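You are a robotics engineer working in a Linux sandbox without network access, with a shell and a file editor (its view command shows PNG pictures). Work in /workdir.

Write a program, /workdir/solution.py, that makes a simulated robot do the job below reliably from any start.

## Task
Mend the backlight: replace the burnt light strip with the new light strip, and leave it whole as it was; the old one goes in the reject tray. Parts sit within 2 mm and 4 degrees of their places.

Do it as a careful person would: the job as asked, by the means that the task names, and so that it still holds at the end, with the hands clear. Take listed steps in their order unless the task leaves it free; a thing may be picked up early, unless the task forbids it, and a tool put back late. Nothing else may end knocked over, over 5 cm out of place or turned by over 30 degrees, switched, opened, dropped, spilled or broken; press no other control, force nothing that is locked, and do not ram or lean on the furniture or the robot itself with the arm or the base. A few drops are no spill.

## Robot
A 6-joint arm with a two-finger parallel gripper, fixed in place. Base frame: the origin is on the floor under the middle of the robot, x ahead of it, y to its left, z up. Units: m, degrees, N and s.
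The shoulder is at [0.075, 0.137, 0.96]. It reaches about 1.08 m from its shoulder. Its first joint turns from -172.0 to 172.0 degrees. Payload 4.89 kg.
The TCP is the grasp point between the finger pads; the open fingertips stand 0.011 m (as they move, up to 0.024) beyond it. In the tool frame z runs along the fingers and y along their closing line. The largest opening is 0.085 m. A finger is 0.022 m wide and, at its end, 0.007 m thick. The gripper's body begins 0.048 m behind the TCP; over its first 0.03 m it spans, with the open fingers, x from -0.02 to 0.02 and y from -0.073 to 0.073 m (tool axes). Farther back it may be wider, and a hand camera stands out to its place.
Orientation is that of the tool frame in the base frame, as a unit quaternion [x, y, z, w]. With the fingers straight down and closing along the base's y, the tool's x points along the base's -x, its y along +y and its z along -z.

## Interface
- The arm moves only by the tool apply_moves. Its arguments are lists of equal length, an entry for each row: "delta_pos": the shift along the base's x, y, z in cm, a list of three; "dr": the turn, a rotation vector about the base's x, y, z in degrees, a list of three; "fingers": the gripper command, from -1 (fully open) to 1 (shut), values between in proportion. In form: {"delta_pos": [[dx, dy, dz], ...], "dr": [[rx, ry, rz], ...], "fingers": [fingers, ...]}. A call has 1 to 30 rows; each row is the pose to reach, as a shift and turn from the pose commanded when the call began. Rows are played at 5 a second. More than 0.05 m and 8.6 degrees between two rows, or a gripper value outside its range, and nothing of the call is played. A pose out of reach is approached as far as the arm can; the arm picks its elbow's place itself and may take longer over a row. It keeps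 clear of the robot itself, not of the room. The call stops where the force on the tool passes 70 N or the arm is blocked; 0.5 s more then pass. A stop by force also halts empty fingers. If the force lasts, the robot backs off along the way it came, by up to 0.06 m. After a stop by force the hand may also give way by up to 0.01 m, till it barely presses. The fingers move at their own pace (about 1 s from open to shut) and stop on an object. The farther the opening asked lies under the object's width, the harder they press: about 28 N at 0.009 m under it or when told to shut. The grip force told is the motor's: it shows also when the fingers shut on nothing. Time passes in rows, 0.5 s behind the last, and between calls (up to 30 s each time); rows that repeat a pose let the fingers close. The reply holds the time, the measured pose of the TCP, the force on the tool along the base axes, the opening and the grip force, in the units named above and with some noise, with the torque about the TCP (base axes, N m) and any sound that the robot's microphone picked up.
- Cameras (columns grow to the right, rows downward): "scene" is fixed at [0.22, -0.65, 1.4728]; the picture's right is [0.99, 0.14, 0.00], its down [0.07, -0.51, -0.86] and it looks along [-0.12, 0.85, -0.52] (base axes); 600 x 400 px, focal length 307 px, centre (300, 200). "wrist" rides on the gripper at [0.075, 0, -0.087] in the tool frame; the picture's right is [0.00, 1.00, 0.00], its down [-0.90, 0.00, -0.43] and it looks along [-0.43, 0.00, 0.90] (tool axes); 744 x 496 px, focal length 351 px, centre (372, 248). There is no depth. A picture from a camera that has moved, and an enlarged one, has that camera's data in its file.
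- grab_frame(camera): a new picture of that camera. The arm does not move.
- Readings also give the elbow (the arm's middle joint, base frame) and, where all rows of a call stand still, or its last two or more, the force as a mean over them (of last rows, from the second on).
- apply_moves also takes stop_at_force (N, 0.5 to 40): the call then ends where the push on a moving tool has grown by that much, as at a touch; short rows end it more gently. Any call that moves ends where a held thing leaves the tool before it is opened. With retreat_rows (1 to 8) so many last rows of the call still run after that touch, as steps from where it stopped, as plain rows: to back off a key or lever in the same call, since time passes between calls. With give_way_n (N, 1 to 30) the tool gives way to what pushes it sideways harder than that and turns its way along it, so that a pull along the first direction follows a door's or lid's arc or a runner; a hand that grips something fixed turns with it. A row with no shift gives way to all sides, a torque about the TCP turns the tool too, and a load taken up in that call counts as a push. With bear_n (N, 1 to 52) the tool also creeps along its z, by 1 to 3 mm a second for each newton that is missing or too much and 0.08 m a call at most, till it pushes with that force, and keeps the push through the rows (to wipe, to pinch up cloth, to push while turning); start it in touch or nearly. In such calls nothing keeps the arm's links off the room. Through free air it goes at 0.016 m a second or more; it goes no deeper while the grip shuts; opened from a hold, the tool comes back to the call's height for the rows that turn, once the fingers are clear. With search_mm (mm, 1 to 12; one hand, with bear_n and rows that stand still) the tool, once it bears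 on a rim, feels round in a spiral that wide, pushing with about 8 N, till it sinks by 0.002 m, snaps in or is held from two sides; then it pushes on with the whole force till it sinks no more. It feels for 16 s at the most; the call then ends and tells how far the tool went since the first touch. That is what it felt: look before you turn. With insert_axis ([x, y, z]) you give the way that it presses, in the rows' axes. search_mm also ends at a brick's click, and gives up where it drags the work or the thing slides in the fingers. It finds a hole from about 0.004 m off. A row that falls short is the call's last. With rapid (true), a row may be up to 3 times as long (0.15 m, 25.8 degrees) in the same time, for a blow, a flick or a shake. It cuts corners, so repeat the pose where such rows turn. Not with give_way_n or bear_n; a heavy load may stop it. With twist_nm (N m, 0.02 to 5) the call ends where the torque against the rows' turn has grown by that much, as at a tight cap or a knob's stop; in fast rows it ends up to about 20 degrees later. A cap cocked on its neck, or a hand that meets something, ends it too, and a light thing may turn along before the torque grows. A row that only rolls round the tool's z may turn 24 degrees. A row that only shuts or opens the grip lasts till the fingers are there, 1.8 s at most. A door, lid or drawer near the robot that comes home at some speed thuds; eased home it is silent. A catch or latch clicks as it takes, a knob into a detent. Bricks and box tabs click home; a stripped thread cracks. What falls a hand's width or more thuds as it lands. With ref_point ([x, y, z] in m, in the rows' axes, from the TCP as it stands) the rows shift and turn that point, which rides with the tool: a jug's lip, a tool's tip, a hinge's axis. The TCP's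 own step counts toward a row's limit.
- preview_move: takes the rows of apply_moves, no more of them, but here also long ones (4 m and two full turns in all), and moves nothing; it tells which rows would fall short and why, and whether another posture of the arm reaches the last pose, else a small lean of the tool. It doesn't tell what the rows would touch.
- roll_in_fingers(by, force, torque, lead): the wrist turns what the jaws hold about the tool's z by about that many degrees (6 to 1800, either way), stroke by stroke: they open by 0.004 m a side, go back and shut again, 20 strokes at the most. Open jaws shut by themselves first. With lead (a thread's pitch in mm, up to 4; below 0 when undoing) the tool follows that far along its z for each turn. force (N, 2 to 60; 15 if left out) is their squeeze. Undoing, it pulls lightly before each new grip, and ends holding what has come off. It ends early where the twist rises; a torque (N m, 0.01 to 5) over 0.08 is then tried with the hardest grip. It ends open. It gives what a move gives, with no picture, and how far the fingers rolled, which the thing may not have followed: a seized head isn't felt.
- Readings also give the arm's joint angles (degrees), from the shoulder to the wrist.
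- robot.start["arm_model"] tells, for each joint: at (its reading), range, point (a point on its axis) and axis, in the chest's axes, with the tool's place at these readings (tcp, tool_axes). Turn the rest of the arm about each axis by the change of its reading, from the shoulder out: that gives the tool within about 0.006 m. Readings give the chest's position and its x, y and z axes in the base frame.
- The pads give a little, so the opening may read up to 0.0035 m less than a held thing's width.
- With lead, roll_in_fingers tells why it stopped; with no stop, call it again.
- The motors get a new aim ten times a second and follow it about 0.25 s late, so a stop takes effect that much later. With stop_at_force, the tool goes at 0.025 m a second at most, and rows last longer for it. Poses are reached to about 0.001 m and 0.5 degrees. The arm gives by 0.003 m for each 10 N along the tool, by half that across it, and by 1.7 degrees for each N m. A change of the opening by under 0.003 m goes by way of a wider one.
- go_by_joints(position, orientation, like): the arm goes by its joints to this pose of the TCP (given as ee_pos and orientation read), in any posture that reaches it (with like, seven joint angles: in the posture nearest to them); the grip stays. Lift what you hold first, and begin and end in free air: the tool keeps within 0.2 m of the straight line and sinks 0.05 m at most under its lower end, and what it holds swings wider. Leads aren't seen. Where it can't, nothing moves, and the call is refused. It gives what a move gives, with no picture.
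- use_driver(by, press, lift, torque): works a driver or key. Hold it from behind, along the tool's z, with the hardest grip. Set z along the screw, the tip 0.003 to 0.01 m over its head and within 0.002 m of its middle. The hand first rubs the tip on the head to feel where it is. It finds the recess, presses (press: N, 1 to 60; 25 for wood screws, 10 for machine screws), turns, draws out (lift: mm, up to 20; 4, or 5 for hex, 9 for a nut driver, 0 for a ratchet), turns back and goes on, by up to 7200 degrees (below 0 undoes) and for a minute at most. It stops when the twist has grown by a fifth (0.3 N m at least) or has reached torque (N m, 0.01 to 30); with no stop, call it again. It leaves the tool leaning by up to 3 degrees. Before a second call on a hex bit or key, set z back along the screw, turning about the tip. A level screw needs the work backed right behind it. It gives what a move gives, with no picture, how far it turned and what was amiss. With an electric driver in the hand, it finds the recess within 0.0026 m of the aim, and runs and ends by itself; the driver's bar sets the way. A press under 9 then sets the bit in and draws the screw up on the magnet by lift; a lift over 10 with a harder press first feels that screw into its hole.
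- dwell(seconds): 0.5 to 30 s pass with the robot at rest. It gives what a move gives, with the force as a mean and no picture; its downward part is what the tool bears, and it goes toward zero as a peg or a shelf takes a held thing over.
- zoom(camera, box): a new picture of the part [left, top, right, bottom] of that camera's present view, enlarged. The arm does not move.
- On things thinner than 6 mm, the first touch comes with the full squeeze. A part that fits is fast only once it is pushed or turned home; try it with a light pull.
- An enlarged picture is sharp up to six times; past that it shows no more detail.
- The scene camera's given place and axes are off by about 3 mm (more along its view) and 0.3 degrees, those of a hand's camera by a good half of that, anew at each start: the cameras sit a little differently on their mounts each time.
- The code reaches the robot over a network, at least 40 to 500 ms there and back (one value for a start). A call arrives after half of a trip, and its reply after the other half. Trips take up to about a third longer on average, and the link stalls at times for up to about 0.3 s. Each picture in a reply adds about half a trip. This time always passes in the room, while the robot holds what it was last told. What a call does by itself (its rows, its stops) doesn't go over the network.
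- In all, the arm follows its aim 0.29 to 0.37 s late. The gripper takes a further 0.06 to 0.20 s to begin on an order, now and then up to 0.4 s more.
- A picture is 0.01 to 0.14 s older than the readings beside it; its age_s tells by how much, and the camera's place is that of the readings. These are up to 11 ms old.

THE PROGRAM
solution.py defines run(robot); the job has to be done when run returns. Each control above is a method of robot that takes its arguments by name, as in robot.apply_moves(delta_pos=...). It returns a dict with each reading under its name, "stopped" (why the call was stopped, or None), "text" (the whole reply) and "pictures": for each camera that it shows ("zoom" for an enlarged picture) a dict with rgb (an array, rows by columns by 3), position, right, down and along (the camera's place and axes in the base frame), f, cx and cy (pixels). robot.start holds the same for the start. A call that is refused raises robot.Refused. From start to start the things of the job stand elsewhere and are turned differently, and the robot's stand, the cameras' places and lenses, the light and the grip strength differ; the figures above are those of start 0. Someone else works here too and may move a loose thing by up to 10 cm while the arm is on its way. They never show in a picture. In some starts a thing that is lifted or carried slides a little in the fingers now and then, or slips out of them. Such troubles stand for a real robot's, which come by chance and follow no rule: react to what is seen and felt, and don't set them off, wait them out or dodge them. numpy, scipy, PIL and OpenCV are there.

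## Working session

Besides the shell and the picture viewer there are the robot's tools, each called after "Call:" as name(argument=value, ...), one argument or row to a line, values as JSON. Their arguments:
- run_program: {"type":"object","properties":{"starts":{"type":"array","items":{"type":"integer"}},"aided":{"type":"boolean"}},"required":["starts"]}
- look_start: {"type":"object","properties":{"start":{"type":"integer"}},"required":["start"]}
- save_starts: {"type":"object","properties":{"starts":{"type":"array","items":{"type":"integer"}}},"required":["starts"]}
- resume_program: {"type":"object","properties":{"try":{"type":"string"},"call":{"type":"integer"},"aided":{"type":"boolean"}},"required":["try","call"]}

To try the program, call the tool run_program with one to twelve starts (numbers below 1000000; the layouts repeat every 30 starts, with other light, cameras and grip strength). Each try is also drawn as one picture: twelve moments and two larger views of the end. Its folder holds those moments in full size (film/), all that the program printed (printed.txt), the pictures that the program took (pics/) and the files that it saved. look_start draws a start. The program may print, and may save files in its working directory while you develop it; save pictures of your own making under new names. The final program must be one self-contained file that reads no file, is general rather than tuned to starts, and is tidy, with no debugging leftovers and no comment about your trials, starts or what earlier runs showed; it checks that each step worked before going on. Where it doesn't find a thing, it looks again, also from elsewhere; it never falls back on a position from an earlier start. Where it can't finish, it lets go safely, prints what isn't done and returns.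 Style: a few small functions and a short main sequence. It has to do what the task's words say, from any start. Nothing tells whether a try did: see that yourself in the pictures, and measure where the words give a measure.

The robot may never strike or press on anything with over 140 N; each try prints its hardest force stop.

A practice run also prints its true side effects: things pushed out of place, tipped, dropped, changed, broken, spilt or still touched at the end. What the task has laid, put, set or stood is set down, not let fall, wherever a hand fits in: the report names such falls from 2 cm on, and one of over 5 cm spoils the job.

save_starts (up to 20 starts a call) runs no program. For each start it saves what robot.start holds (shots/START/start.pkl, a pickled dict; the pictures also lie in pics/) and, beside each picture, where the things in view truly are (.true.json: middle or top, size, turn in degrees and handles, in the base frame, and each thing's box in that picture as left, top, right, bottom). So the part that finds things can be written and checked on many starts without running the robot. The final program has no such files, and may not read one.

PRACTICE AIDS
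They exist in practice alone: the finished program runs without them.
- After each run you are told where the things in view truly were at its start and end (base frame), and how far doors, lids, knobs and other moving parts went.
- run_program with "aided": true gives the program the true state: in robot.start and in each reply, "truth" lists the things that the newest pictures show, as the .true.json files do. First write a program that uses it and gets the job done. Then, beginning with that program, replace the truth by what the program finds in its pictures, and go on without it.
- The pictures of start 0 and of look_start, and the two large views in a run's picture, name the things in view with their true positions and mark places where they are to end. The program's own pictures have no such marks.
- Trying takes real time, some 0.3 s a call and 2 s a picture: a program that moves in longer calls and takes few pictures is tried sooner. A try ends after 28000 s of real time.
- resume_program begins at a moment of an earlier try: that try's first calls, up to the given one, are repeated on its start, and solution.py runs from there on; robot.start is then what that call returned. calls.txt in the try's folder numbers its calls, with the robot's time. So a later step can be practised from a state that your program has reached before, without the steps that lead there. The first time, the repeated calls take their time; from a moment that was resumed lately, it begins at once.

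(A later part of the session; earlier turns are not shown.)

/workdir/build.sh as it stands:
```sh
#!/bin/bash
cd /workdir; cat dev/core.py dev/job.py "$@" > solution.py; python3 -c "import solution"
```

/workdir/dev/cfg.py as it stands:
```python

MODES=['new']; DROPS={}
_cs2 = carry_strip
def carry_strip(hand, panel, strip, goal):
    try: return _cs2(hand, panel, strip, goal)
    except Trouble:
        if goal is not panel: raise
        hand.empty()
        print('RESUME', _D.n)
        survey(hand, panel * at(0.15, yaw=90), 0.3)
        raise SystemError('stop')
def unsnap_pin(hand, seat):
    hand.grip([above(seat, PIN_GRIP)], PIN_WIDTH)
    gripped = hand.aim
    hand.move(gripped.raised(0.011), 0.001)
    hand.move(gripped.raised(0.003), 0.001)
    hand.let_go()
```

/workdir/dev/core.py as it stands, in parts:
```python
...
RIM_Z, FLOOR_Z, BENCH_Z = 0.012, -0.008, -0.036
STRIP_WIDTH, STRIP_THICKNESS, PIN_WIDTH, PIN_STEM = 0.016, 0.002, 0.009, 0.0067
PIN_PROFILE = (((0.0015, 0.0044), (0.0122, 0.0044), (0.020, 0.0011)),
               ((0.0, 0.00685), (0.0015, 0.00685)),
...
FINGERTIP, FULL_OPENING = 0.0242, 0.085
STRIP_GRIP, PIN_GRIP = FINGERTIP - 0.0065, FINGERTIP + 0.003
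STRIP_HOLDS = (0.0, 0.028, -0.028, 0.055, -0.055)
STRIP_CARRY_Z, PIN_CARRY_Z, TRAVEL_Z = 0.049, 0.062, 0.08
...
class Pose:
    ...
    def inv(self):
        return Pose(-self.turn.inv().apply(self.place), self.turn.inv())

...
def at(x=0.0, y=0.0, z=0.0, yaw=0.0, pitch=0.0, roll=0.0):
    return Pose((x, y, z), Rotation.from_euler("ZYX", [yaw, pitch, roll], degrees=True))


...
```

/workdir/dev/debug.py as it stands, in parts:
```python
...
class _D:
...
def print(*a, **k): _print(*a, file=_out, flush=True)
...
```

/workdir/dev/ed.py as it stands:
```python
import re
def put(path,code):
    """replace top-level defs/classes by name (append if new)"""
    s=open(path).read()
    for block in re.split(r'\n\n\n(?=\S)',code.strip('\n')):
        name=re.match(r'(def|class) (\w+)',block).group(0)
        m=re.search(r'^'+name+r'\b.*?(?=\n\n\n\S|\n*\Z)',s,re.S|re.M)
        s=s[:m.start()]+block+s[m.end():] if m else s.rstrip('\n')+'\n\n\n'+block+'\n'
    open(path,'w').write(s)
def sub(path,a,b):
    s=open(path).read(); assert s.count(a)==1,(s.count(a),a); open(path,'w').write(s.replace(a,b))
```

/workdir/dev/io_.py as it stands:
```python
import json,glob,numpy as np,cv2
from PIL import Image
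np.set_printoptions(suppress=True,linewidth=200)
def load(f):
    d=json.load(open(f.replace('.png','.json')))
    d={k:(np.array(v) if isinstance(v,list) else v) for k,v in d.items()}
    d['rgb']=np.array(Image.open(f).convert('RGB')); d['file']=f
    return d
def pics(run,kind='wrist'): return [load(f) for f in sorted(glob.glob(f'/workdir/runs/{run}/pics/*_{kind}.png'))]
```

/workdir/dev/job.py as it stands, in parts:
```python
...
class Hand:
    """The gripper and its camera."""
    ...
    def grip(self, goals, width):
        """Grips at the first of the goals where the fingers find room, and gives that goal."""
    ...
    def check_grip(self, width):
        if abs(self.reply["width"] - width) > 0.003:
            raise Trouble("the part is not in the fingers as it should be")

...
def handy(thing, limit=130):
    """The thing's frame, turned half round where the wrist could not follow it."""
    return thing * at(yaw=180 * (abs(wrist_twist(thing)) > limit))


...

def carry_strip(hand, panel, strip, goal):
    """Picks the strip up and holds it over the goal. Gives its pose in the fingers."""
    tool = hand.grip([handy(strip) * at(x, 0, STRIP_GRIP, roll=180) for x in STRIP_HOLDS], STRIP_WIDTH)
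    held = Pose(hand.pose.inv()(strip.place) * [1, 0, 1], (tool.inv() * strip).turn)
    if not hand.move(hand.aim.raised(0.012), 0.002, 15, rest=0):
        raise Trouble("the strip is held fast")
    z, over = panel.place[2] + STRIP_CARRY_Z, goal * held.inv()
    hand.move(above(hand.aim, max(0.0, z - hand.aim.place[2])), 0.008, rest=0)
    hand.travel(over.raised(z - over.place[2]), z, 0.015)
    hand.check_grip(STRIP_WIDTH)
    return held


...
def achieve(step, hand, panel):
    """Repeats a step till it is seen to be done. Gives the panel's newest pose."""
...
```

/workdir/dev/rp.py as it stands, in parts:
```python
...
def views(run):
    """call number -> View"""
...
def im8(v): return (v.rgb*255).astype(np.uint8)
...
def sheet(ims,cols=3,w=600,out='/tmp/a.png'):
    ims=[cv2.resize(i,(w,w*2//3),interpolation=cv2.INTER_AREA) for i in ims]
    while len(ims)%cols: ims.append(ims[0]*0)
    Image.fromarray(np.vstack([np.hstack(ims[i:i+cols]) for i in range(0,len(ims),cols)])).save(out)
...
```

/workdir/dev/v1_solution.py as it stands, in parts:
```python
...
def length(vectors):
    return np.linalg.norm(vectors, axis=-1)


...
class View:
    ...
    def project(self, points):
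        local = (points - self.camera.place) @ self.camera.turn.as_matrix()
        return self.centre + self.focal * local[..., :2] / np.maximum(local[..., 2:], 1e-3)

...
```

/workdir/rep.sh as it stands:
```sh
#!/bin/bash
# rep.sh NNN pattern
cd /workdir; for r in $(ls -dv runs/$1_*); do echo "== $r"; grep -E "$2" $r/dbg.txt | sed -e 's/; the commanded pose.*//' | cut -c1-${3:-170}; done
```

View /tmp/a.png

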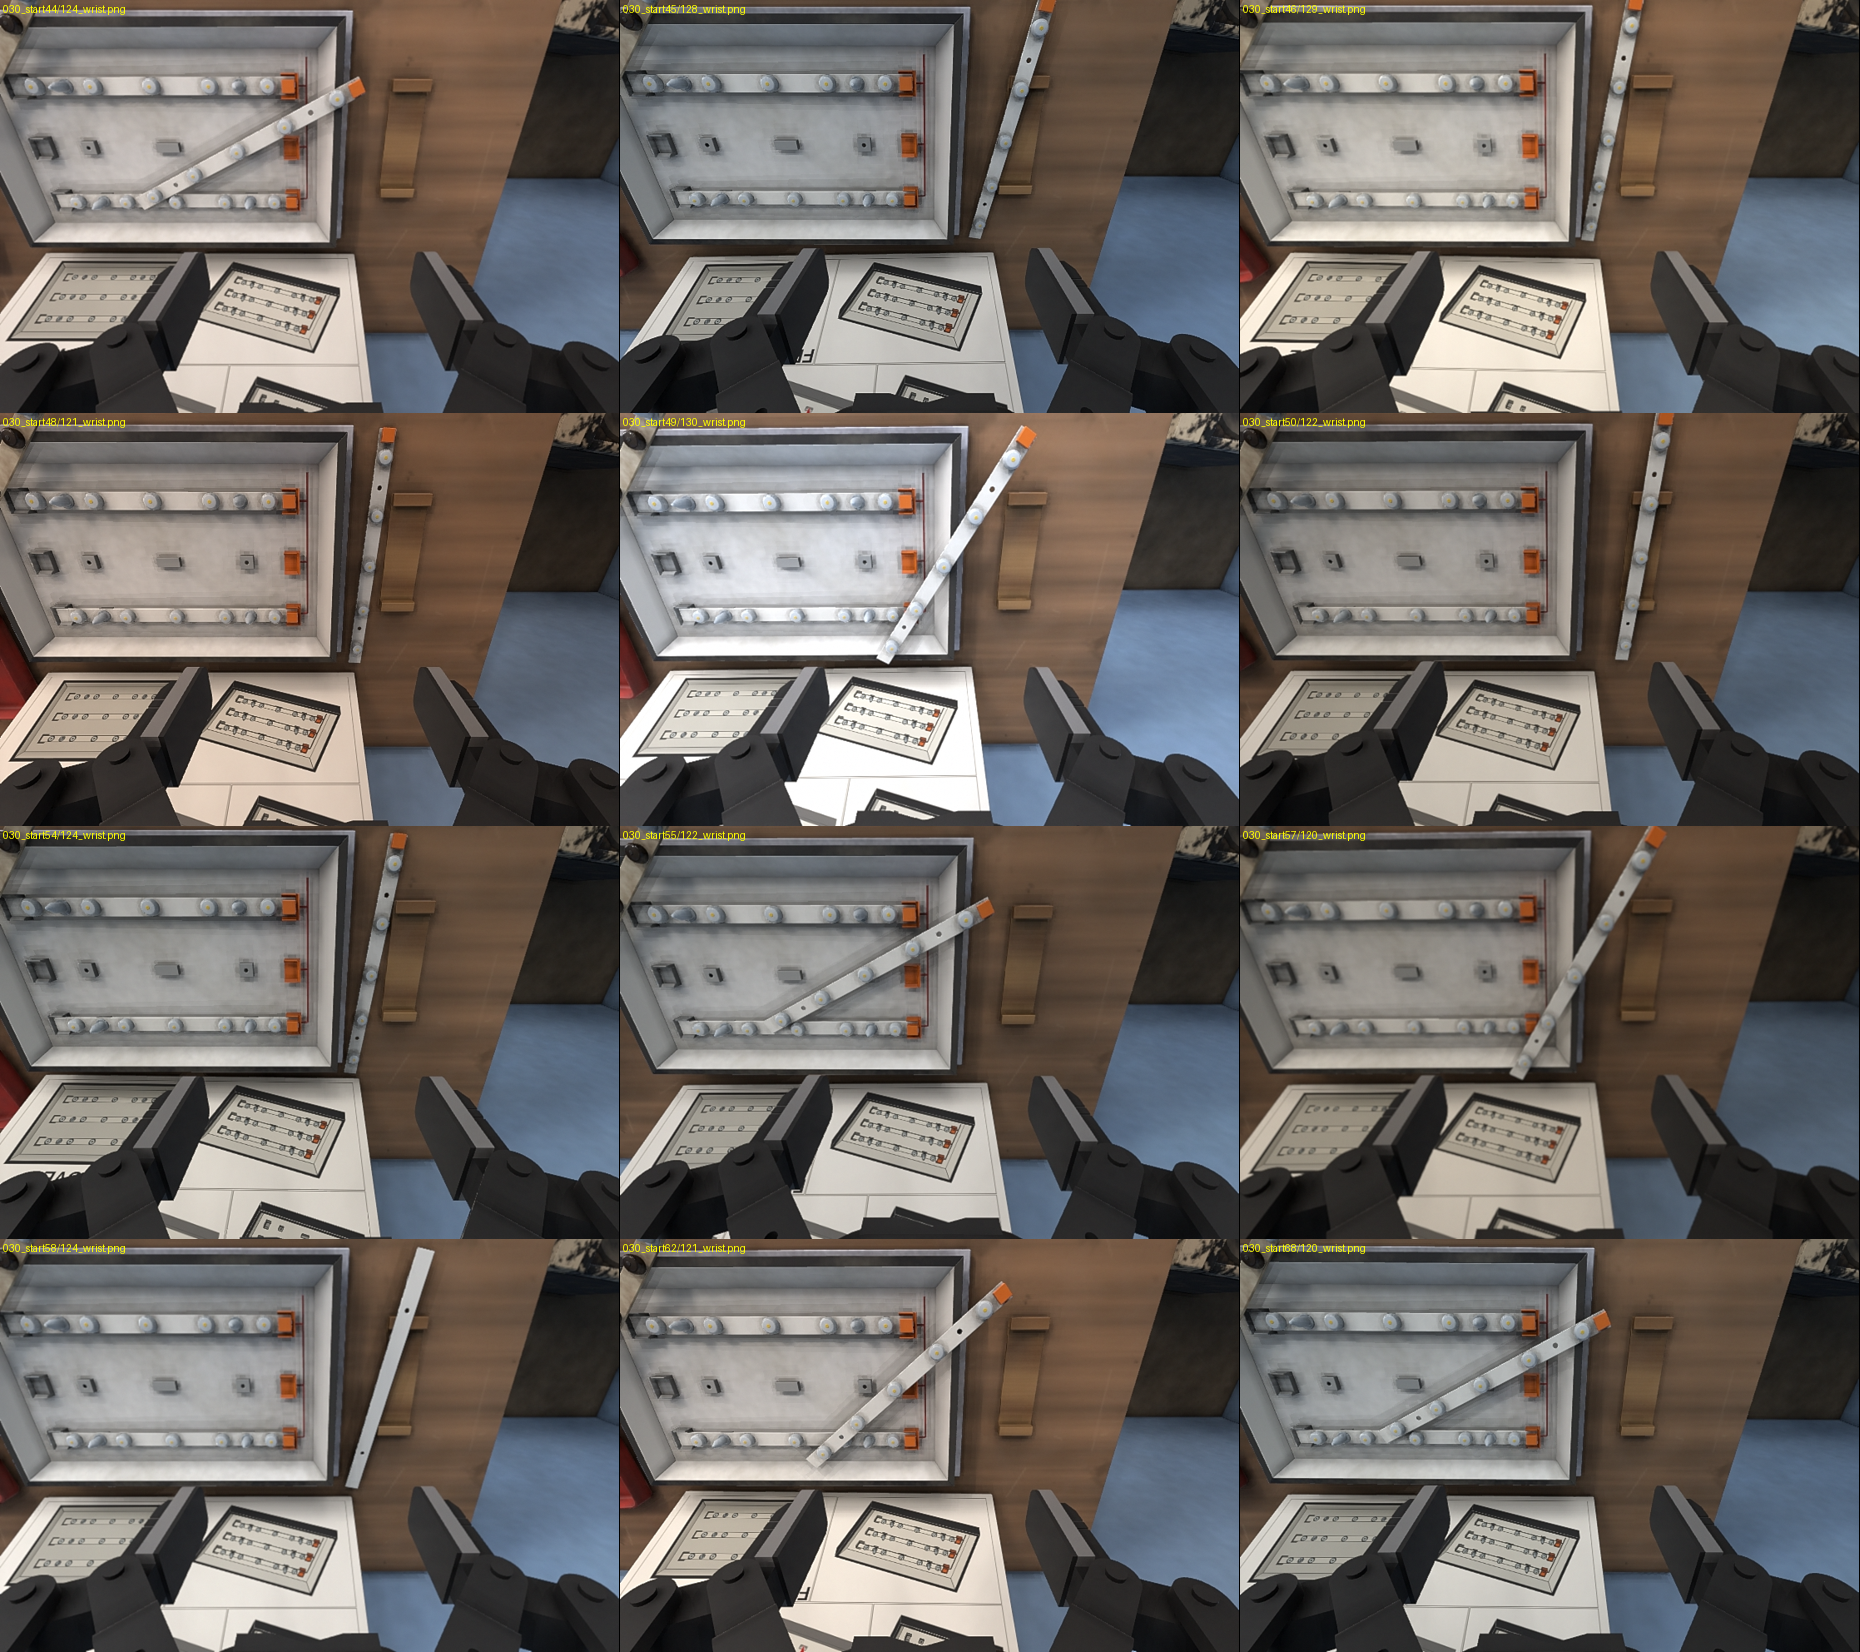

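```bash
cd /workdir && python3 - <<'E'
import sys; sys.path.insert(0,'dev')
from ed import *
J='dev/job.py'; C='dev/core.py'
sub(C,'''STRIP_WIDTH, STRIP_THICKNESS, PIN_WIDTH, PIN_STEM = 0.016, 0.002, 0.009, 0.0067
''','''PANEL_HALF = (0.18, 0.115)
STRIP_WIDTH, STRIP_THICKNESS, LENS_WIDTH, PIN_WIDTH, PIN_STEM = 0.016, 0.002, 0.013, 0.009, 0.0067
''')
sub(C,"STRIP_GRIP, PIN_GRIP = FINGERTIP - 0.0065, FINGERTIP + 0.003","STRIP_GRIP, LENS_GRIP, PIN_GRIP = FINGERTIP - 0.0065, FINGERTIP, FINGERTIP + 0.003")
sub(J,'''def carry_strip(hand, panel, strip, goal):
    """Picks the strip up and holds it over the goal. Gives its pose in the fingers."""
    tool = hand.grip([handy(strip) * at(x, 0, STRIP_GRIP, roll=180) for x in STRIP_HOLDS], STRIP_WIDTH)
''','''def strip_grips(panel, strip):
    """Tool poses and a width to take a strip by: its edges or, where the panel's wall leaves no room, its middle lens."""
    place = panel.inv()(strip.place)
    if place[2] < FLOOR_Z and (abs(place[:2]) - PANEL_HALF).max() < 0.045:
        return [handy(strip * at(yaw=90)) * at(0, 0, LENS_GRIP, roll=180)], LENS_WIDTH
    return [handy(strip) * at(x, 0, STRIP_GRIP, roll=180) for x in STRIP_HOLDS], STRIP_WIDTH


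def carry_strip(hand, panel, strip, goal):
    """Picks the strip up and holds it over the goal. Gives its pose in the fingers."""
    tools, width = strip_grips(panel, strip)
    tool = hand.grip(tools, width)
''')
sub(J,"    hand.check_grip(STRIP_WIDTH)\n","    hand.check_grip(width)\n")
E
cat > res.sh <<'E'
#!/bin/bash
# res.sh RUN [steps...] : debug build that takes the calibration of RUN and does only those steps
cd /workdir; R=$1; shift
python3 - "$R" "$@" <<'P'
import json,sys
L=json.load(open(f'/workdir/runs/{sys.argv[1]}/log.json')); m=L['log'][-1]['mount']
open('/workdir/dev/cfg_res.py','w').write(f'''
MODES=[]; DROPS={{}}
def _run(robot):
    hand = Hand(robot); hand.mount = Pose({m[0]}, Rotation.from_quat({m[1]}))
    panel = _D.frame = at(*{L['frame'][0]}, {L['frame'][1]}); hand.safe_z = panel.place[2] + TRAVEL_Z
    for step in [{", ".join(sys.argv[2:])}]:
        panel = achieve(step, hand, panel)
''')
P
./build.sh dev/debug.py dev/cfg_res.py
E
chmod +x res.sh; ./res.sh 030_start48 lay_in_new_strip
```

```text
(no output)
```

Call:
resume_program(
  try="030_start48",
  call=96,
  aided=true,
)

```text
start 48: the program ran to its end; ended at 247 s after 37 calls; force stops 0; side effects: none; picture: runs/031_start48/film.png
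truly, at the start (base frame, m): light strip middle [0.477, 0.407, 0.779], turned -45.0 degrees; new light strip middle [0.339, 0.629, 0.757], turned 45.0 degrees; light strip middle [0.562, 0.491, 0.779], turned -45.0 degrees; support pin middle [0.419, 0.465, 0.783], turned -45.0 degrees; support pin middle [0.461, 0.507, 0.783], turned -45.0 degrees; support pin middle [0.504, 0.55, 0.783], turned -45.0 degrees; burnt light strip middle [0.52, 0.449, 0.779], turned -45.0 degrees; reject tray top [0.772, 0.297, 0.744], turned -44.0 degrees
truly, at the end (base frame, m): light strip middle [0.477, 0.407, 0.779], turned -45.0 degrees; new light strip middle [0.52, 0.449, 0.779], turned -45.0 degrees; light strip middle [0.562, 0.491, 0.779], turned -45.0 degrees; support pin middle [0.419, 0.465, 0.783], turned -45.0 degrees; support pin middle [0.536, 0.348, 0.783], turned -45.0 degrees; support pin middle [0.484, 0.303, 0.796], turned 0.0 degrees; support pin middle [0.649, 0.303, 0.796], turned 0.0 degrees; support pin middle [0.504, 0.55, 0.783], turned -45.0 degrees; support pin middle [0.62, 0.433, 0.783], turned -45.0 degrees; burnt light strip middle [0.566, 0.303, 0.793], turned 0.0 degrees; reject tray top [0.772, 0.297, 0.744], turned -44.0 degrees; backlight panel middle [0.52, 0.449, 0.769], turned -45.0 degrees; leaflet middle [0.685, 0.614, 0.883], turned -45.0 degrees; reject tray middle [0.772, 0.297, 0.753], turned -44.0 degrees; green loom middle [0.824, 0.145, 0.743]; green plug middle [0.907, 0.228, 0.745], turned -45.0 degrees
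```

```bash
cd /workdir && cat $(ls -d runs/* | tail -1)/dbg.txt | cut -c1-170
```

```text
#0-2 follow_panel (-0.2,-0.1,0.0)h0.0t0.0  TRUE bac(-0.2,-0.2,-7.6)h-0t0
#5-12 measure_strip (217.2,-11.6,-34.1)h86.9t0.0  TRUE new(217.5,-11.6,-31.6)h87t0 bur(-136.0,70.6,16.4)h45t0
#23-23 held_strip was (-0.5,0.0,24.3) is (-0.5,0.0,25.5) (-90.0,0.4,-0.7) TRUE [('(-0.3,0.3,22.7)', 1)]
  #24 227s (-1.2,0.4,27.4) F (0.2,0.4,-0.9) w 0.0149   the force on 
#2-27 lay_in_new_strip  
#27-30 follow_panel (-0.0,-0.2,0.0)h0.0t0.0  TRUE bac(-0.2,-0.2,-7.6)h-0t0
#33-37 measure_strip (-0.2,0.1,0.2)h0.1t0.1  TRUE new(-0.2,-0.2,2.4)h-0t0 bur(-136.0,70.6,16.4)h45t0
#30-37 lay_in_new_strip True 
END 37 calls 246.6 s  TRUE new(-0.2,-0.2,2.4)h-0t0 sup(-78.0,128.5,19.4)h45t0 sup(-194.7,11.9,19.4)h45t0 bur(-136.0,70.6,16.4)h45t0 bac(-0.2,-0.2,-7.6)h-0t0
```

```bash
cd /workdir && sed -i 's/= 0.016, 0.002, 0.013, 0.009, 0.0067/= 0.016, 0.002, 0.015, 0.009, 0.0067/' dev/core.py && printf "\nMODES=['new']; DROPS={'new':2}\n" > dev/cfg.py && ./build.sh dev/debug.py dev/cfg.py
```

```text
(no output)
```

Call:
run_program(
  starts=[47,51,52,53,56,59,60,61,63,64],
  aided=true,
)

```text
start 47: the program ran to its end; ended at 410 s after 224 calls; force stops 0; side effects: none; picture: runs/032_start47/film.png
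truly, at the start (base frame, m): light strip middle [0.548, 0.477, 0.779], turned -45.0 degrees; new light strip middle [0.41, 0.7, 0.757], turned 45.0 degrees; light strip middle [0.633, 0.562, 0.779], turned -45.0 degrees; burnt light strip middle [0.59, 0.52, 0.779], turned -45.0 degrees; reject tray top [0.831, 0.375, 0.744], turned -42.0 degrees; green plug middle [0.812, 0.133, 0.745], turned -45.0 degrees; yellow plug middle [0.844, 0.101, 0.745], turned -45.0 degrees; red plug middle [0.875, 0.069, 0.745], turned -45.0 degrees; green loom middle [0.895, 0.216, 0.743]; yellow loom middle [0.926, 0.184, 0.743]; red loom middle [0.958, 0.152, 0.743]
truly, at the end (base frame, m): light strip middle [0.548, 0.477, 0.779], turned -45.0 degrees; new light strip middle [0.434, 0.676, 0.748], turned 45.0 degrees; light strip middle [0.633, 0.562, 0.779], turned -45.0 degrees; support pin middle [0.606, 0.419, 0.783], turned -45.0 degrees; support pin middle [0.555, 0.374, 0.796], turned 0.0 degrees; support pin middle [0.72, 0.373, 0.796], turned 0.0 degrees; support pin middle [0.574, 0.62, 0.783], turned -45.0 degrees; support pin middle [0.691, 0.504, 0.783], turned -45.0 degrees; burnt light strip middle [0.637, 0.374, 0.793], turned 0.0 degrees; reject tray top [0.831, 0.375, 0.744], turned -42.0 degrees; reject tray middle [0.831, 0.375, 0.753], turned -42.0 degrees; green loom middle [0.895, 0.216, 0.743]; green plug middle [0.812, 0.133, 0.745], turned -45.0 degrees; yellow loom middle [0.926, 0.184, 0.743]; yellow plug middle [0.844, 0.101, 0.745], turned -45.0 degrees; green plug middle [0.977, 0.299, 0.745], turned -45.0 degrees

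start 51: the program ran to its end; ended at 564 s after 335 calls; force stops 0; side effects: none; picture: runs/032_start51/film.png
truly, at the start (base frame, m): light strip middle [0.548, 0.477, 0.779], turned -45.0 degrees; new light strip middle [0.41, 0.7, 0.757], turned 45.0 degrees; light strip middle [0.633, 0.562, 0.779], turned -45.0 degrees; burnt light strip middle [0.59, 0.52, 0.779], turned -45.0 degrees; reject tray top [0.832, 0.319, 0.744], turned -36.0 degrees
truly, at the end (base frame, m): light strip middle [0.548, 0.477, 0.779], turned -45.0 degrees; new light strip middle [0.59, 0.52, 0.779], turned -45.0 degrees; light strip middle [0.633, 0.562, 0.779], turned -45.0 degrees; support pin middle [0.649, 0.461, 0.782], turned -44.0 degrees; support pin middle [0.691, 0.504, 0.783], turned -45.0 degrees; burnt light strip middle [0.83, 0.322, 0.749], turned 54.0 degrees; reject tray top [0.832, 0.319, 0.744], turned -36.0 degrees; reject tray middle [0.832, 0.319, 0.753], turned -36.0 degrees; green plug middle [0.977, 0.298, 0.745], turned -45.0 degrees; green loom middle [0.895, 0.215, 0.743]; yellow plug middle [1.009, 0.267, 0.745], turned -45.0 degrees; yellow loom middle [0.926, 0.184, 0.743]; red plug middle [1.041, 0.235, 0.745], turned -45.0 degrees; red loom middle [0.958, 0.152, 0.743]; red plug middle [0.875, 0.069, 0.745], turned -45.0 degrees; backlight panel middle [0.591, 0.52, 0.769], turned -45.0 degrees

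start 52: the program ran to its end; ended at 493 s after 249 calls; force stops 0; side effects: none; picture: runs/032_start52/film.png
truly, at the start (base frame, m): light strip middle [0.442, 0.513, 0.779], turned -45.0 degrees; new light strip middle [0.304, 0.735, 0.757], turned 45.0 degrees; light strip middle [0.527, 0.598, 0.779], turned -45.0 degrees; support pin middle [0.384, 0.571, 0.783], turned -45.0 degrees; support pin middle [0.5, 0.454, 0.783], turned -45.0 degrees; support pin middle [0.426, 0.613, 0.783], turned -45.0 degrees; support pin middle [0.543, 0.497, 0.783], turned -45.0 degrees; support pin middle [0.468, 0.656, 0.783], turned -45.0 degrees; support pin middle [0.585, 0.539, 0.783], turned -45.0 degrees; burnt light strip middle [0.484, 0.555, 0.779], turned -45.0 degrees; reject tray top [0.702, 0.324, 0.744], turned -48.0 degrees; green plug middle [0.706, 0.168, 0.745], turned -45.0 degrees
truly, at the end (base frame, m): light strip middle [0.442, 0.513, 0.779], turned -45.0 degrees; new light strip middle [0.339, 0.723, 0.747], turned 37.0 degrees; light strip middle [0.527, 0.598, 0.779], turned -45.0 degrees; support pin middle [0.5, 0.454, 0.783], turned -45.0 degrees; support pin middle [0.449, 0.409, 0.796], turned 0.0 degrees; support pin middle [0.614, 0.408, 0.796], turned 0.0 degrees; support pin middle [0.469, 0.656, 0.783], turned -45.0 degrees; support pin middle [0.585, 0.539, 0.783], turned -45.0 degrees; burnt light strip middle [0.531, 0.409, 0.793], turned 0.0 degrees; reject tray top [0.702, 0.324, 0.744], turned -48.0 degrees; reject tray middle [0.702, 0.324, 0.753], turned -48.0 degrees; green plug middle [0.706, 0.168, 0.745], turned -45.0 degrees; green loom middle [0.789, 0.251, 0.743]; yellow loom middle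 [0.82, 0.219, 0.743]; yellow plug middle [0.738, 0.136, 0.745], turned -45.0 degrees; red loom middle [0.852, 0.187, 0.743]

start 53: the program ran to its end; ended at 550 s after 317 calls; force stops 0; side effects: none; picture: runs/032_start53/film.png
truly, at the start (base frame, m): light strip middle [0.583, 0.513, 0.779], turned -45.0 degrees; new light strip middle [0.445, 0.735, 0.757], turned 45.0 degrees; light strip middle [0.668, 0.598, 0.779], turned -45.0 degrees; support pin middle [0.525, 0.571, 0.783], turned -45.0 degrees; support pin middle [0.642, 0.454, 0.783], turned -45.0 degrees; support pin middle [0.567, 0.613, 0.783], turned -45.0 degrees; support pin middle [0.61, 0.656, 0.783], turned -45.0 degrees; support pin middle [0.727, 0.539, 0.783], turned -45.0 degrees; burnt light strip middle [0.626, 0.555, 0.779], turned -45.0 degrees; reject tray top [0.843, 0.353, 0.744], turned -49.0 degrees
truly, at the end (base frame, m): light strip middle [0.583, 0.513, 0.779], turned -45.0 degrees; new light strip middle [0.626, 0.556, 0.779], turned -45.0 degrees; light strip middle [0.668, 0.598, 0.779], turned -45.0 degrees; support pin middle [0.642, 0.454, 0.783], turned -45.0 degrees; support pin middle [0.684, 0.497, 0.782], turned -45.0 degrees; support pin middle [0.727, 0.539, 0.783], turned -45.0 degrees; burnt light strip middle [0.844, 0.354, 0.749], turned 40.0 degrees; reject tray top [0.843, 0.353, 0.744], turned -49.0 degrees; reject tray middle [0.843, 0.353, 0.753], turned -49.0 degrees; green loom middle [0.93, 0.251, 0.743]; green plug middle [1.013, 0.334, 0.745], turned -45.0 degrees; yellow loom middle [0.962, 0.219, 0.743]; yellow plug middle [1.044, 0.302, 0.745], turned -45.0 degrees; green plug middle [0.847, 0.168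, 0.745], turned -45.0 degrees; red loom middle [0.993, 0.187, 0.743]; red plug middle [1.076, 0.27, 0.745], turned -45.0 degrees

start 56: the program ran to its end; ended at 498 s after 312 calls; force stops 0; side effects: none; picture: runs/032_start56/film.png
truly, at the start (base frame, m): light strip middle [0.513, 0.371, 0.779], turned -45.0 degrees; new light strip middle [0.375, 0.594, 0.757], turned 45.0 degrees; light strip middle [0.597, 0.456, 0.779], turned -45.0 degrees; burnt light strip middle [0.555, 0.414, 0.779], turned -45.0 degrees; reject tray top [0.766, 0.233, 0.744], turned -44.0 degrees; green plug middle [0.776, 0.027, 0.745], turned -45.0 degrees; yellow plug middle [0.808, -0.005, 0.745], turned -45.0 degrees
truly, at the end (base frame, m): light strip middle [0.513, 0.371, 0.779], turned -45.0 degrees; new light strip middle [0.555, 0.414, 0.779], turned -45.0 degrees; light strip middle [0.597, 0.456, 0.779], turned -45.0 degrees; support pin middle [0.571, 0.313, 0.783], turned -45.0 degrees; support pin middle [0.613, 0.356, 0.782], turned -44.0 degrees; support pin middle [0.656, 0.398, 0.783], turned -45.0 degrees; burnt light strip middle [0.766, 0.234, 0.749], turned 46.0 degrees; reject tray top [0.766, 0.233, 0.744], turned -44.0 degrees; reject tray middle [0.766, 0.233, 0.753], turned -44.0 degrees; green loom middle [0.859, 0.11, 0.743]; green plug middle [0.942, 0.192, 0.745], turned -45.0 degrees; yellow loom middle [0.891, 0.078, 0.743]; yellow plug middle [0.974, 0.161, 0.745], turned -45.0 degrees; green plug middle [0.776, 0.027, 0.745], turned -45.0 degrees; red loom middle [0.923, 0.046, 0.743]; red plug middle [1.005, 0.129, 0.745], turned -45.0 degrees

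start 59: the program ran to its end; ended at 609 s after 315 calls; force stops 0; side effects: none; picture: runs/032_start59/film.png
truly, at the start (base frame, m): light strip middle [0.583, 0.513, 0.779], turned -45.0 degrees; new light strip middle [0.445, 0.735, 0.757], turned 45.0 degrees; light strip middle [0.668, 0.598, 0.779], turned -45.0 degrees; support pin middle [0.642, 0.454, 0.783], turned -45.0 degrees; support pin middle [0.684, 0.497, 0.783], turned -45.0 degrees; burnt light strip middle [0.626, 0.555, 0.779], turned -45.0 degrees; reject tray top [0.834, 0.335, 0.744], turned -53.0 degrees; green plug middle [0.847, 0.168, 0.745], turned -45.0 degrees; yellow plug middle [0.879, 0.137, 0.745], turned -45.0 degrees
truly, at the end (base frame, m): light strip middle [0.583, 0.513, 0.779], turned -45.0 degrees; new light strip middle [0.626, 0.555, 0.779], turned -45.0 degrees; light strip middle [0.668, 0.598, 0.779], turned -45.0 degrees; support pin middle [0.642, 0.454, 0.783], turned -45.0 degrees; support pin middle [0.684, 0.497, 0.782], turned -19.0 degrees; support pin middle [0.726, 0.539, 0.783], turned -45.0 degrees; burnt light strip middle [0.834, 0.337, 0.749], turned 37.0 degrees; reject tray top [0.834, 0.335, 0.744], turned -53.0 degrees; reject tray middle [0.834, 0.335, 0.753], turned -53.0 degrees; green loom middle [0.93, 0.251, 0.743]; green plug middle [1.013, 0.334, 0.745], turned -45.0 degrees; yellow loom middle [0.962, 0.219, 0.743]; green plug middle [0.847, 0.168, 0.745], turned -45.0 degrees; yellow plug middle [1.044, 0.302, 0.745], turned -45.0 degrees; red loom middle [0.993, 0.188, 0.743]; yellow plug middle [0.879, 0.137, 0.745], turned -45.0 degrees

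start 60: the program ran to its end; ended at 678 s after 322 calls; force stops 0; side effects: none; picture: runs/032_start60/film.png
truly, at the start (base frame, m): light strip middle [0.477, 0.548, 0.779], turned -45.0 degrees; new light strip middle [0.339, 0.771, 0.757], turned 45.0 degrees; light strip middle [0.562, 0.633, 0.779], turned -45.0 degrees; burnt light strip middle [0.52, 0.591, 0.779], turned -45.0 degrees; reject tray top [0.753, 0.399, 0.744], turned -44.0 degrees; green plug middle [0.741, 0.204, 0.745], turned -45.0 degrees; yellow plug middle [0.773, 0.172, 0.745], turned -45.0 degrees; red plug middle [0.805, 0.14, 0.745], turned -45.0 degrees; green loom middle [0.824, 0.286, 0.743]; yellow loom middle [0.856, 0.255, 0.743]; red loom middle [0.887, 0.223, 0.743]; reject tray middle [0.753, 0.399, 0.753], turned -44.0 degrees
truly, at the end (base frame, m): light strip middle [0.477, 0.548, 0.779], turned -45.0 degrees; new light strip middle [0.52, 0.591, 0.779], turned -45.0 degrees; light strip middle [0.562, 0.633, 0.779], turned -45.0 degrees; support pin middle [0.578, 0.532, 0.782], turned -45.0 degrees; support pin middle [0.62, 0.575, 0.783], turned -45.0 degrees; burnt light strip middle [0.752, 0.401, 0.749], turned 46.0 degrees; reject tray top [0.753, 0.399, 0.744], turned -44.0 degrees; reject tray middle [0.753, 0.399, 0.753], turned -44.0 degrees; green plug middle [0.906, 0.369, 0.745], turned -45.0 degrees; green loom middle [0.824, 0.286, 0.743]; yellow plug middle [0.938, 0.337, 0.745], turned -45.0 degrees; yellow loom middle [0.856, 0.255, 0.743]; green plug middle [0.741, 0.204, 0.745], turned -45.0 degrees; red plug middle [0.97, 0.306, 0.745], turned -45.0 degrees; red loom middle [0.887, 0.223, 0.743]; yellow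 plug middle [0.773, 0.172, 0.745], turned -45.0 degrees

start 61: the program ran to its end; ended at 554 s after 311 calls; force stops 0; side effects: none; picture: runs/032_start61/film.png
truly, at the start (base frame, m): light strip middle [0.513, 0.513, 0.779], turned -45.0 degrees; new light strip middle [0.375, 0.735, 0.757], turned 45.0 degrees; light strip middle [0.598, 0.598, 0.779], turned -45.0 degrees; support pin middle [0.454, 0.571, 0.783], turned -45.0 degrees; support pin middle [0.571, 0.454, 0.783], turned -45.0 degrees; support pin middle [0.497, 0.613, 0.783], turned -45.0 degrees; support pin middle [0.613, 0.497, 0.783], turned -45.0 degrees; support pin middle [0.539, 0.656, 0.783], turned -45.0 degrees; support pin middle [0.656, 0.539, 0.783], turned -45.0 degrees; burnt light strip middle [0.555, 0.555, 0.779], turned -45.0 degrees; reject tray top [0.784, 0.35, 0.744], turned -42.0 degrees; reject tray middle [0.784, 0.35, 0.753], turned -42.0 degrees; green plug middle [0.776, 0.168, 0.745], turned -45.0 degrees; backlight panel middle [0.555, 0.555, 0.769], turned -45.0 degrees; yellow plug middle [0.808, 0.136, 0.745], turned -45.0 degrees; green loom middle [0.859, 0.251, 0.743]
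truly, at the end (base frame, m): light strip middle [0.513, 0.513, 0.779], turned -45.0 degrees; new light strip middle [0.555, 0.555, 0.779], turned -45.0 degrees; light strip middle [0.598, 0.598, 0.779], turned -45.0 degrees; support pin middle [0.454, 0.571, 0.783], turned -45.0 degrees; support pin middle [0.571, 0.454, 0.783], turned -45.0 degrees; support pin middle [0.497, 0.613, 0.782], turned -45.0 degrees; support pin middle [0.613, 0.497, 0.782], turned -45.0 degrees; support pin middle [0.539, 0.656, 0.783], turned -45.0 degrees; support pin middle [0.656, 0.539, 0.783], turned -45.0 degrees; burnt light strip middle [0.785, 0.352, 0.749], turned 48.0 degrees; reject tray top [0.784, 0.35, 0.744], turned -42.0 degrees; reject tray middle [0.784, 0.35, 0.753], turned -42.0 degrees; green loom middle [0.859, 0.251, 0.743]; green plug middle [0.942, 0.334, 0.745], turned -45.0 degrees; yellow loom middle [0.891, 0.219, 0.743]; yellow plug middle [0.974, 0.302, 0.745], turned -45.0 degrees

start 63: the program ran to its end; ended at 541 s after 309 calls; force stops 0; side effects: none; picture: runs/032_start63/film.png
truly, at the start (base frame, m): light strip middle [0.477, 0.336, 0.779], turned -45.0 degrees; new light strip middle [0.339, 0.559, 0.757], turned 45.0 degrees; light strip middle [0.562, 0.421, 0.779], turned -45.0 degrees; support pin middle [0.419, 0.394, 0.783], turned -45.0 degrees; support pin middle [0.536, 0.278, 0.783], turned -45.0 degrees; support pin middle [0.461, 0.437, 0.783], turned -45.0 degrees; support pin middle [0.578, 0.32, 0.783], turned -45.0 degrees; support pin middle [0.504, 0.479, 0.783], turned -45.0 degrees; support pin middle [0.62, 0.363, 0.783], turned -45.0 degrees; burnt light strip middle [0.52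, 0.378, 0.779], turned -45.0 degrees; reject tray top [0.772, 0.184, 0.744], turned -58.0 degrees; backlight panel middle [0.52, 0.378, 0.769], turned -45.0 degrees; reject tray middle [0.772, 0.184, 0.753], turned -58.0 degrees; green plug middle [0.741, -0.008, 0.745], turned -45.0 degrees; yellow plug middle [0.773, -0.04, 0.745], turned -45.0 degrees; green loom middle [0.824, 0.074, 0.743]
truly, at the end (base frame, m): light strip middle [0.477, 0.336, 0.779], turned -45.0 degrees; new light strip middle [0.52, 0.378, 0.779], turned -45.0 degrees; light strip middle [0.562, 0.421, 0.779], turned -45.0 degrees; support pin middle [0.578, 0.32, 0.782], turned -45.0 degrees; support pin middle [0.621, 0.363, 0.783], turned -45.0 degrees; burnt light strip middle [0.772, 0.185, 0.749], turned 32.0 degrees; reject tray top [0.772, 0.183, 0.744], turned -58.0 degrees; reject tray middle [0.772, 0.183, 0.753], turned -58.0 degrees; green plug middle [0.906, 0.157, 0.745], turned -45.0 degrees; green loom middle [0.824, 0.074, 0.743]; yellow plug middle [0.938, 0.125, 0.745], turned -45.0 degrees; yellow loom middle [0.856, 0.043, 0.743]; red plug middle [0.97, 0.094, 0.745], turned -45.0 degrees; red loom middle [0.887, 0.011, 0.743]; green plug middle [0.741, -0.008, 0.745], turned -45.0 degrees; yellow plug middle [0.773, -0.04, 0.745], turned -45.0 degrees

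start 64: the program ran to its end; ended at 505 s after 294 calls; force stops 0; side effects: none; picture: runs/032_start64/film.png
truly, at the start (base frame, m): light strip middle [0.442, 0.442, 0.779], turned -45.0 degrees; new light strip middle [0.304, 0.665, 0.757], turned 45.0 degrees; light strip middle [0.527, 0.527, 0.779], turned -45.0 degrees; support pin middle [0.5, 0.384, 0.783], turned -45.0 degrees; support pin middle [0.426, 0.543, 0.783], turned -45.0 degrees; support pin middle [0.543, 0.426, 0.783], turned -45.0 degrees; support pin middle [0.468, 0.585, 0.783], turned -45.0 degrees; support pin middle [0.585, 0.468, 0.783], turned -45.0 degrees; burnt light strip middle [0.484, 0.484, 0.779], turned -45.0 degrees; reject tray top [0.754, 0.313, 0.744], turned -59.0 degrees; reject tray middle [0.754, 0.313, 0.753], turned -59.0 degrees; green plug middle [0.706, 0.098, 0.745], turned -45.0 degrees; green loom middle [0.789, 0.18, 0.743]; backlight panel middle [0.484, 0.484, 0.769], turned -45.0 degrees; yellow plug middle [0.738, 0.066, 0.745], turned -45.0 degrees; yellow loom middle [0.82, 0.148, 0.743]
truly, at the end (base frame, m): light strip middle [0.442, 0.442, 0.779], turned -45.0 degrees; new light strip middle [0.484, 0.485, 0.779], turned -45.0 degrees; light strip middle [0.527, 0.527, 0.779], turned -45.0 degrees; support pin middle [0.543, 0.426, 0.782], turned -45.0 degrees; support pin middle [0.585, 0.469, 0.783], turned -45.0 degrees; burnt light strip middle [0.754, 0.314, 0.749], turned 30.0 degrees; reject tray top [0.754, 0.313, 0.744], turned -59.0 degrees; reject tray middle [0.754, 0.313, 0.753], turned -59.0 degrees; green plug middle [0.871, 0.263, 0.745], turned -45.0 degrees; green loom middle [0.789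, 0.18, 0.743]; yellow plug middle [0.903, 0.231, 0.745], turned -45.0 degrees; yellow loom middle [0.82, 0.148, 0.743]; red plug middle [0.935, 0.199, 0.745], turned -45.0 degrees; red loom middle [0.852, 0.117, 0.743]; green plug middle [0.706, 0.098, 0.745], turned -45.0 degrees; yellow plug middle [0.738, 0.066, 0.745], turned -45.0 degrees
```

```bash
cd /workdir && ./rep.sh 032 "Looking|Stopped|mended|held_strip|Error" 150 | grep -v FAKE
```

```text
== runs/032_start47
Looking again: the new strip was not found.
Looking again: the new strip was not found.
Looking again: the new strip was not found.
Looking again: the new strip was not found.
Looking again: the new strip was not found.
Stopped: no success in 6 tries. Not done: lay the new strip in; press the first pin in; press the second pin in; put the burnt strip in the reject tra
== runs/032_start51
#168-168 held_strip was (-0.9,0.0,17.9) is (-1.1,-0.1,17.9) (0.0,0.3,-1.3) TRUE [('(-0.3,-0.3,15.2)', 1)]
The backlight is mended.
== runs/032_start52
Looking again: the new strip was not found.
Looking again: the new strip was not found.
Looking again: the new strip was not found.
Looking again: the new strip was not found.
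Stopped: no success in 6 tries. Not done: lay the new strip in; press the first pin in; press the second pin in; put the burnt strip in the reject tra
== runs/032_start53
#163-163 held_strip was (0.4,-0.0,24.6) is (0.5,-0.1,24.6) (-90.3,-0.1,-0.6) TRUE [('(0.3,0.1,21.6)', 0)]
The backlight is mended.
== runs/032_start56
#160-160 held_strip was (-0.3,-0.0,18.6) is (-0.3,-0.1,19.3) (0.0,0.1,-1.5) TRUE [('(-0.1,-0.5,17.2)', 1)]
The backlight is mended.
== runs/032_start59
#155-155 held_strip was (0.6,0.0,17.1) is (0.4,-0.1,19.7) (-0.1,0.4,-1.6) TRUE [('(0.8,-0.6,16.9)', 1)]
The backlight is mended.
== runs/032_start60
#169-169 held_strip was (-0.0,-0.0,24.7) is (0.1,0.0,24.5) (-89.8,-0.1,-1.4) TRUE [('(0.7,-0.0,22.3)', 0)]
The backlight is mended.
== runs/032_start61
#158-158 held_strip was (-0.2,0.0,17.6) is (-0.3,0.3,17.6) (0.0,0.4,3.4) TRUE [('(0.1,-0.0,14.4)', 4)]
The backlight is mended.
== runs/032_start63
#156-156 held_strip was (0.3,-0.0,17.6) is (0.3,0.0,17.9) (-0.0,0.1,0.1) TRUE [('(0.4,-0.5,14.7)', 0)]
The backlight is mended.
== runs/032_start64
#135-135 held_strip was (-0.3,-0.0,18.4) is (-0.6,-0.1,18.6) (0.0,0.2,-0.9) TRUE [('(-0.6,0.0,15.8)', 1)]
The backlight is mended.
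```

```bash
cd /workdir; ls runs | tail -3; for s in 47 52; do grep -E "FAKE|END" runs/032_start$s/dbg.txt | cut -c1-150; done; cat > /tmp/t.py <<'E'
exec(open('/workdir/dev/rp.py').read())
ims=[]
for s in (47,52):
    V=views(f'032_start{s}'); c=[]
    for n in list(V.idx)[-9:]:
        v=V[n]; t=[t for t in v.e['truth'] if 'new' in t['name']]
        if t:
            p=v.project(np.array(t[0]['centre'])); c.append((length(p-[372,150]),n))
    for _,n in sorted(c)[:2]: ims.append(im8(V[n]))
sheet(ims,2,640)
E
python3 /tmp/t.py
```

```text
032_start61
032_start63
032_start64
  #109 192s (255.4,-0.7,41.9) F (0.3,1.1,0.1) w 0.0   FAKE the held thing left the tool; the commanded pose is now the measured one
#93-109 lay_in_new_strip TROUBLE a move was FAKE: FAKE the held thing left the tool; the commanded pose is now the measured one
Looking again: a move was FAKE: FAKE the held thing left the tool; the commanded pose is now the measured one.
END 224 calls 409.7 s  TRUE new(221.1,0.2,-27.8)h90t96 sup(-78.0,128.2,20.2)h45t0 sup(-195.4,12.3,20.2)h45t0 bur(-136.0,70.3,17.2)h45t0
  #112 214s (150.3,-0.4,48.8) F (-0.2,0.3,0.4) w 0.0   FAKE the held thing left the tool; the commanded pose is now the measured one
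#95-112 lay_in_new_strip TROUBLE a move was FAKE: FAKE the held thing left the tool; the commanded pose is now the measured one
Looking again: a move was FAKE: FAKE the held thing left the tool; the commanded pose is now the measured one.
  #157 302s (146.9,-11.3,48.7) F (-0.8,-0.9,-0.6) w 0.0   FAKE the held thing left the tool; the commanded pose is now the measured one
#118-157 lay_in_new_strip TROUBLE a move was FAKE: FAKE the held thing left the tool; the commanded pose is now the measured one
Looking again: a move was FAKE: FAKE the held thing left the tool; the commanded pose is now the measured one.
END 249 calls 492.6 s  TRUE new(221.5,-16.3,-29.3)h82t127 sup(-78.2,128.3,19.7)h45t0 sup(-195.7,12.5,19.7)h45t0 bur(-136.2,70.4,16.7)h45t0
```

View /tmp/a.png

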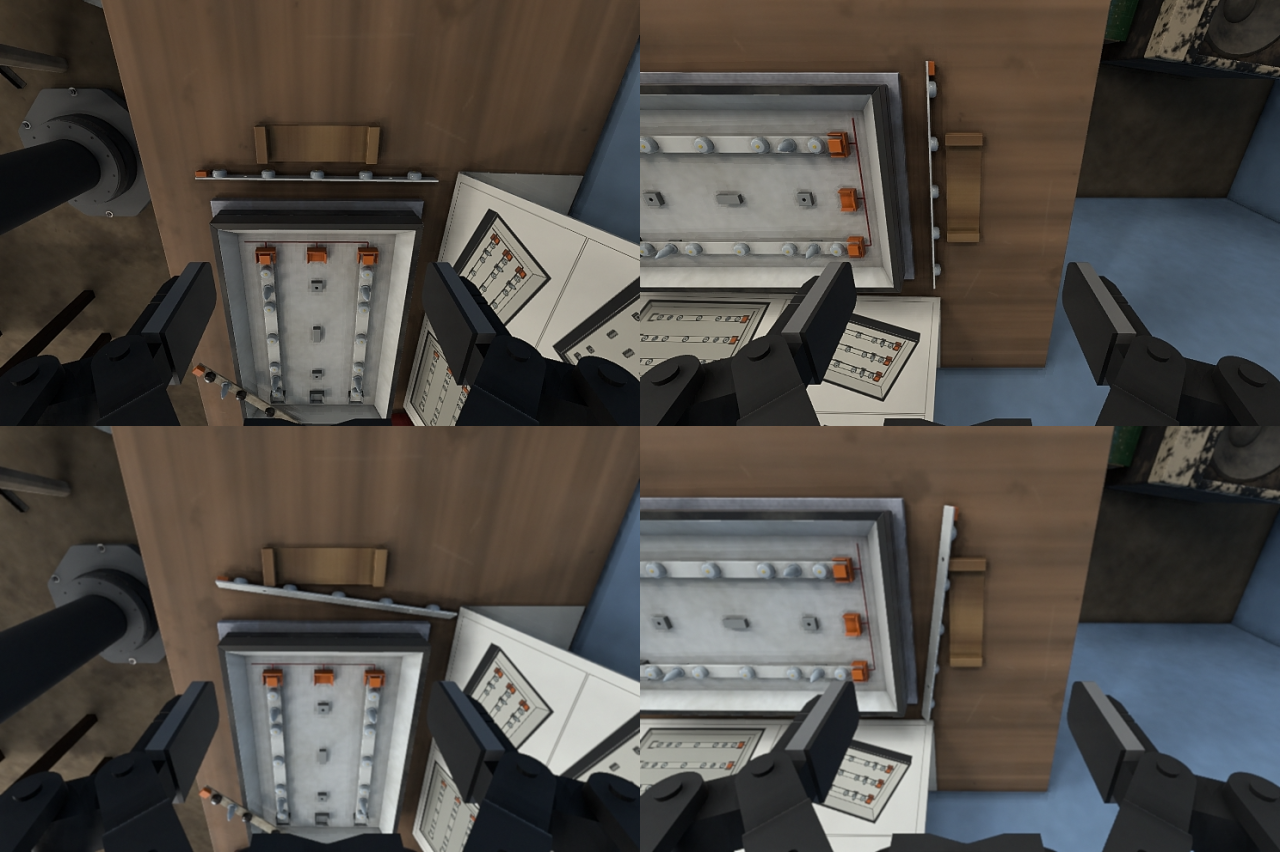

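```bash
cd /workdir && cat > /tmp/t.py <<'E'
exec(open('/workdir/dev/rp.py').read())
for r in sorted(glob.glob('/workdir/runs/02[0159]_*')+glob.glob('/workdir/runs/032_*')):
    try: L=json.load(open(r+'/log.json'))
    except Exception: continue
    if not L['frame']: continue
    F=at(*L['frame'][0],L['frame'][1]).inv(); out=[]; g=None; prev=None
    for e in L['log']:
        hold=0.013<e['width']<0.0175
        if hold and g is None: g=F(e['ee_pos'])*1e3
        if not hold and g is not None:
            p=F(prev['ee_pos'])*1e3
            if e['width']>0.02: out.append(f"{p[2]-g[2]:.1f}")
            g=None
        prev=e
    print(r.split('start')[1],*out,end=' | ')
E
python3 /tmp/t.py
```

```text
2 13.8 22.0 -39.0 | 24 13.9 22.0 -38.5 | 7 14.1 23.4 -39.4 | 9 14.1 22.0 0.2 -39.0 | 25 14.4 22.2 -37.1 | 26 14.3 22.1 -38.5 | 27 13.8 21.8 -38.6 | 28 14.2 22.0 -39.7 | 29 14.3 21.9 -38.7 | 30 14.3 24.3 -38.9 | 31 5.8 | 32 13.8 24.2 -38.7 | 33 17.1 22.0 -38.7 | 34 14.2 21.5 -39.0 | 35 14.4 24.1 -38.5 | 36 15.7 22.0 -38.4 | 114 14.4 24.1 -39.2 | 116 13.9 26.1 -38.4 | 117 14.3 21.9 -38.3 | 118 14.2 22.2 -38.9 | 119 14.0 24.9 -40.1 | 120 13.9 21.9 -38.1 | 121 14.1 22.2 -38.6 | 122 14.8 22.7 -38.7 | 123 14.1 22.2 -39.0 | 124 13.9 22.3 -40.5 | 125 14.2 22.7 -39.6 | 126 14.2 23.8 -38.1 | 127 14.0 24.5 -39.1 | 47 13.8 | 51 13.9 -8.8 -38.7 | 52 13.9 | 53 14.5 34.1 -39.2 | 56 14.0 -11.5 -40.0 | 59 14.3 -1.7 -38.1 | 60 14.1 34.0 -38.1 | 61 14.0 -14.8 -38.8 | 63 14.5 25.0 -38.2 | 64 14.1 -6.0 -38.1 | 
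```

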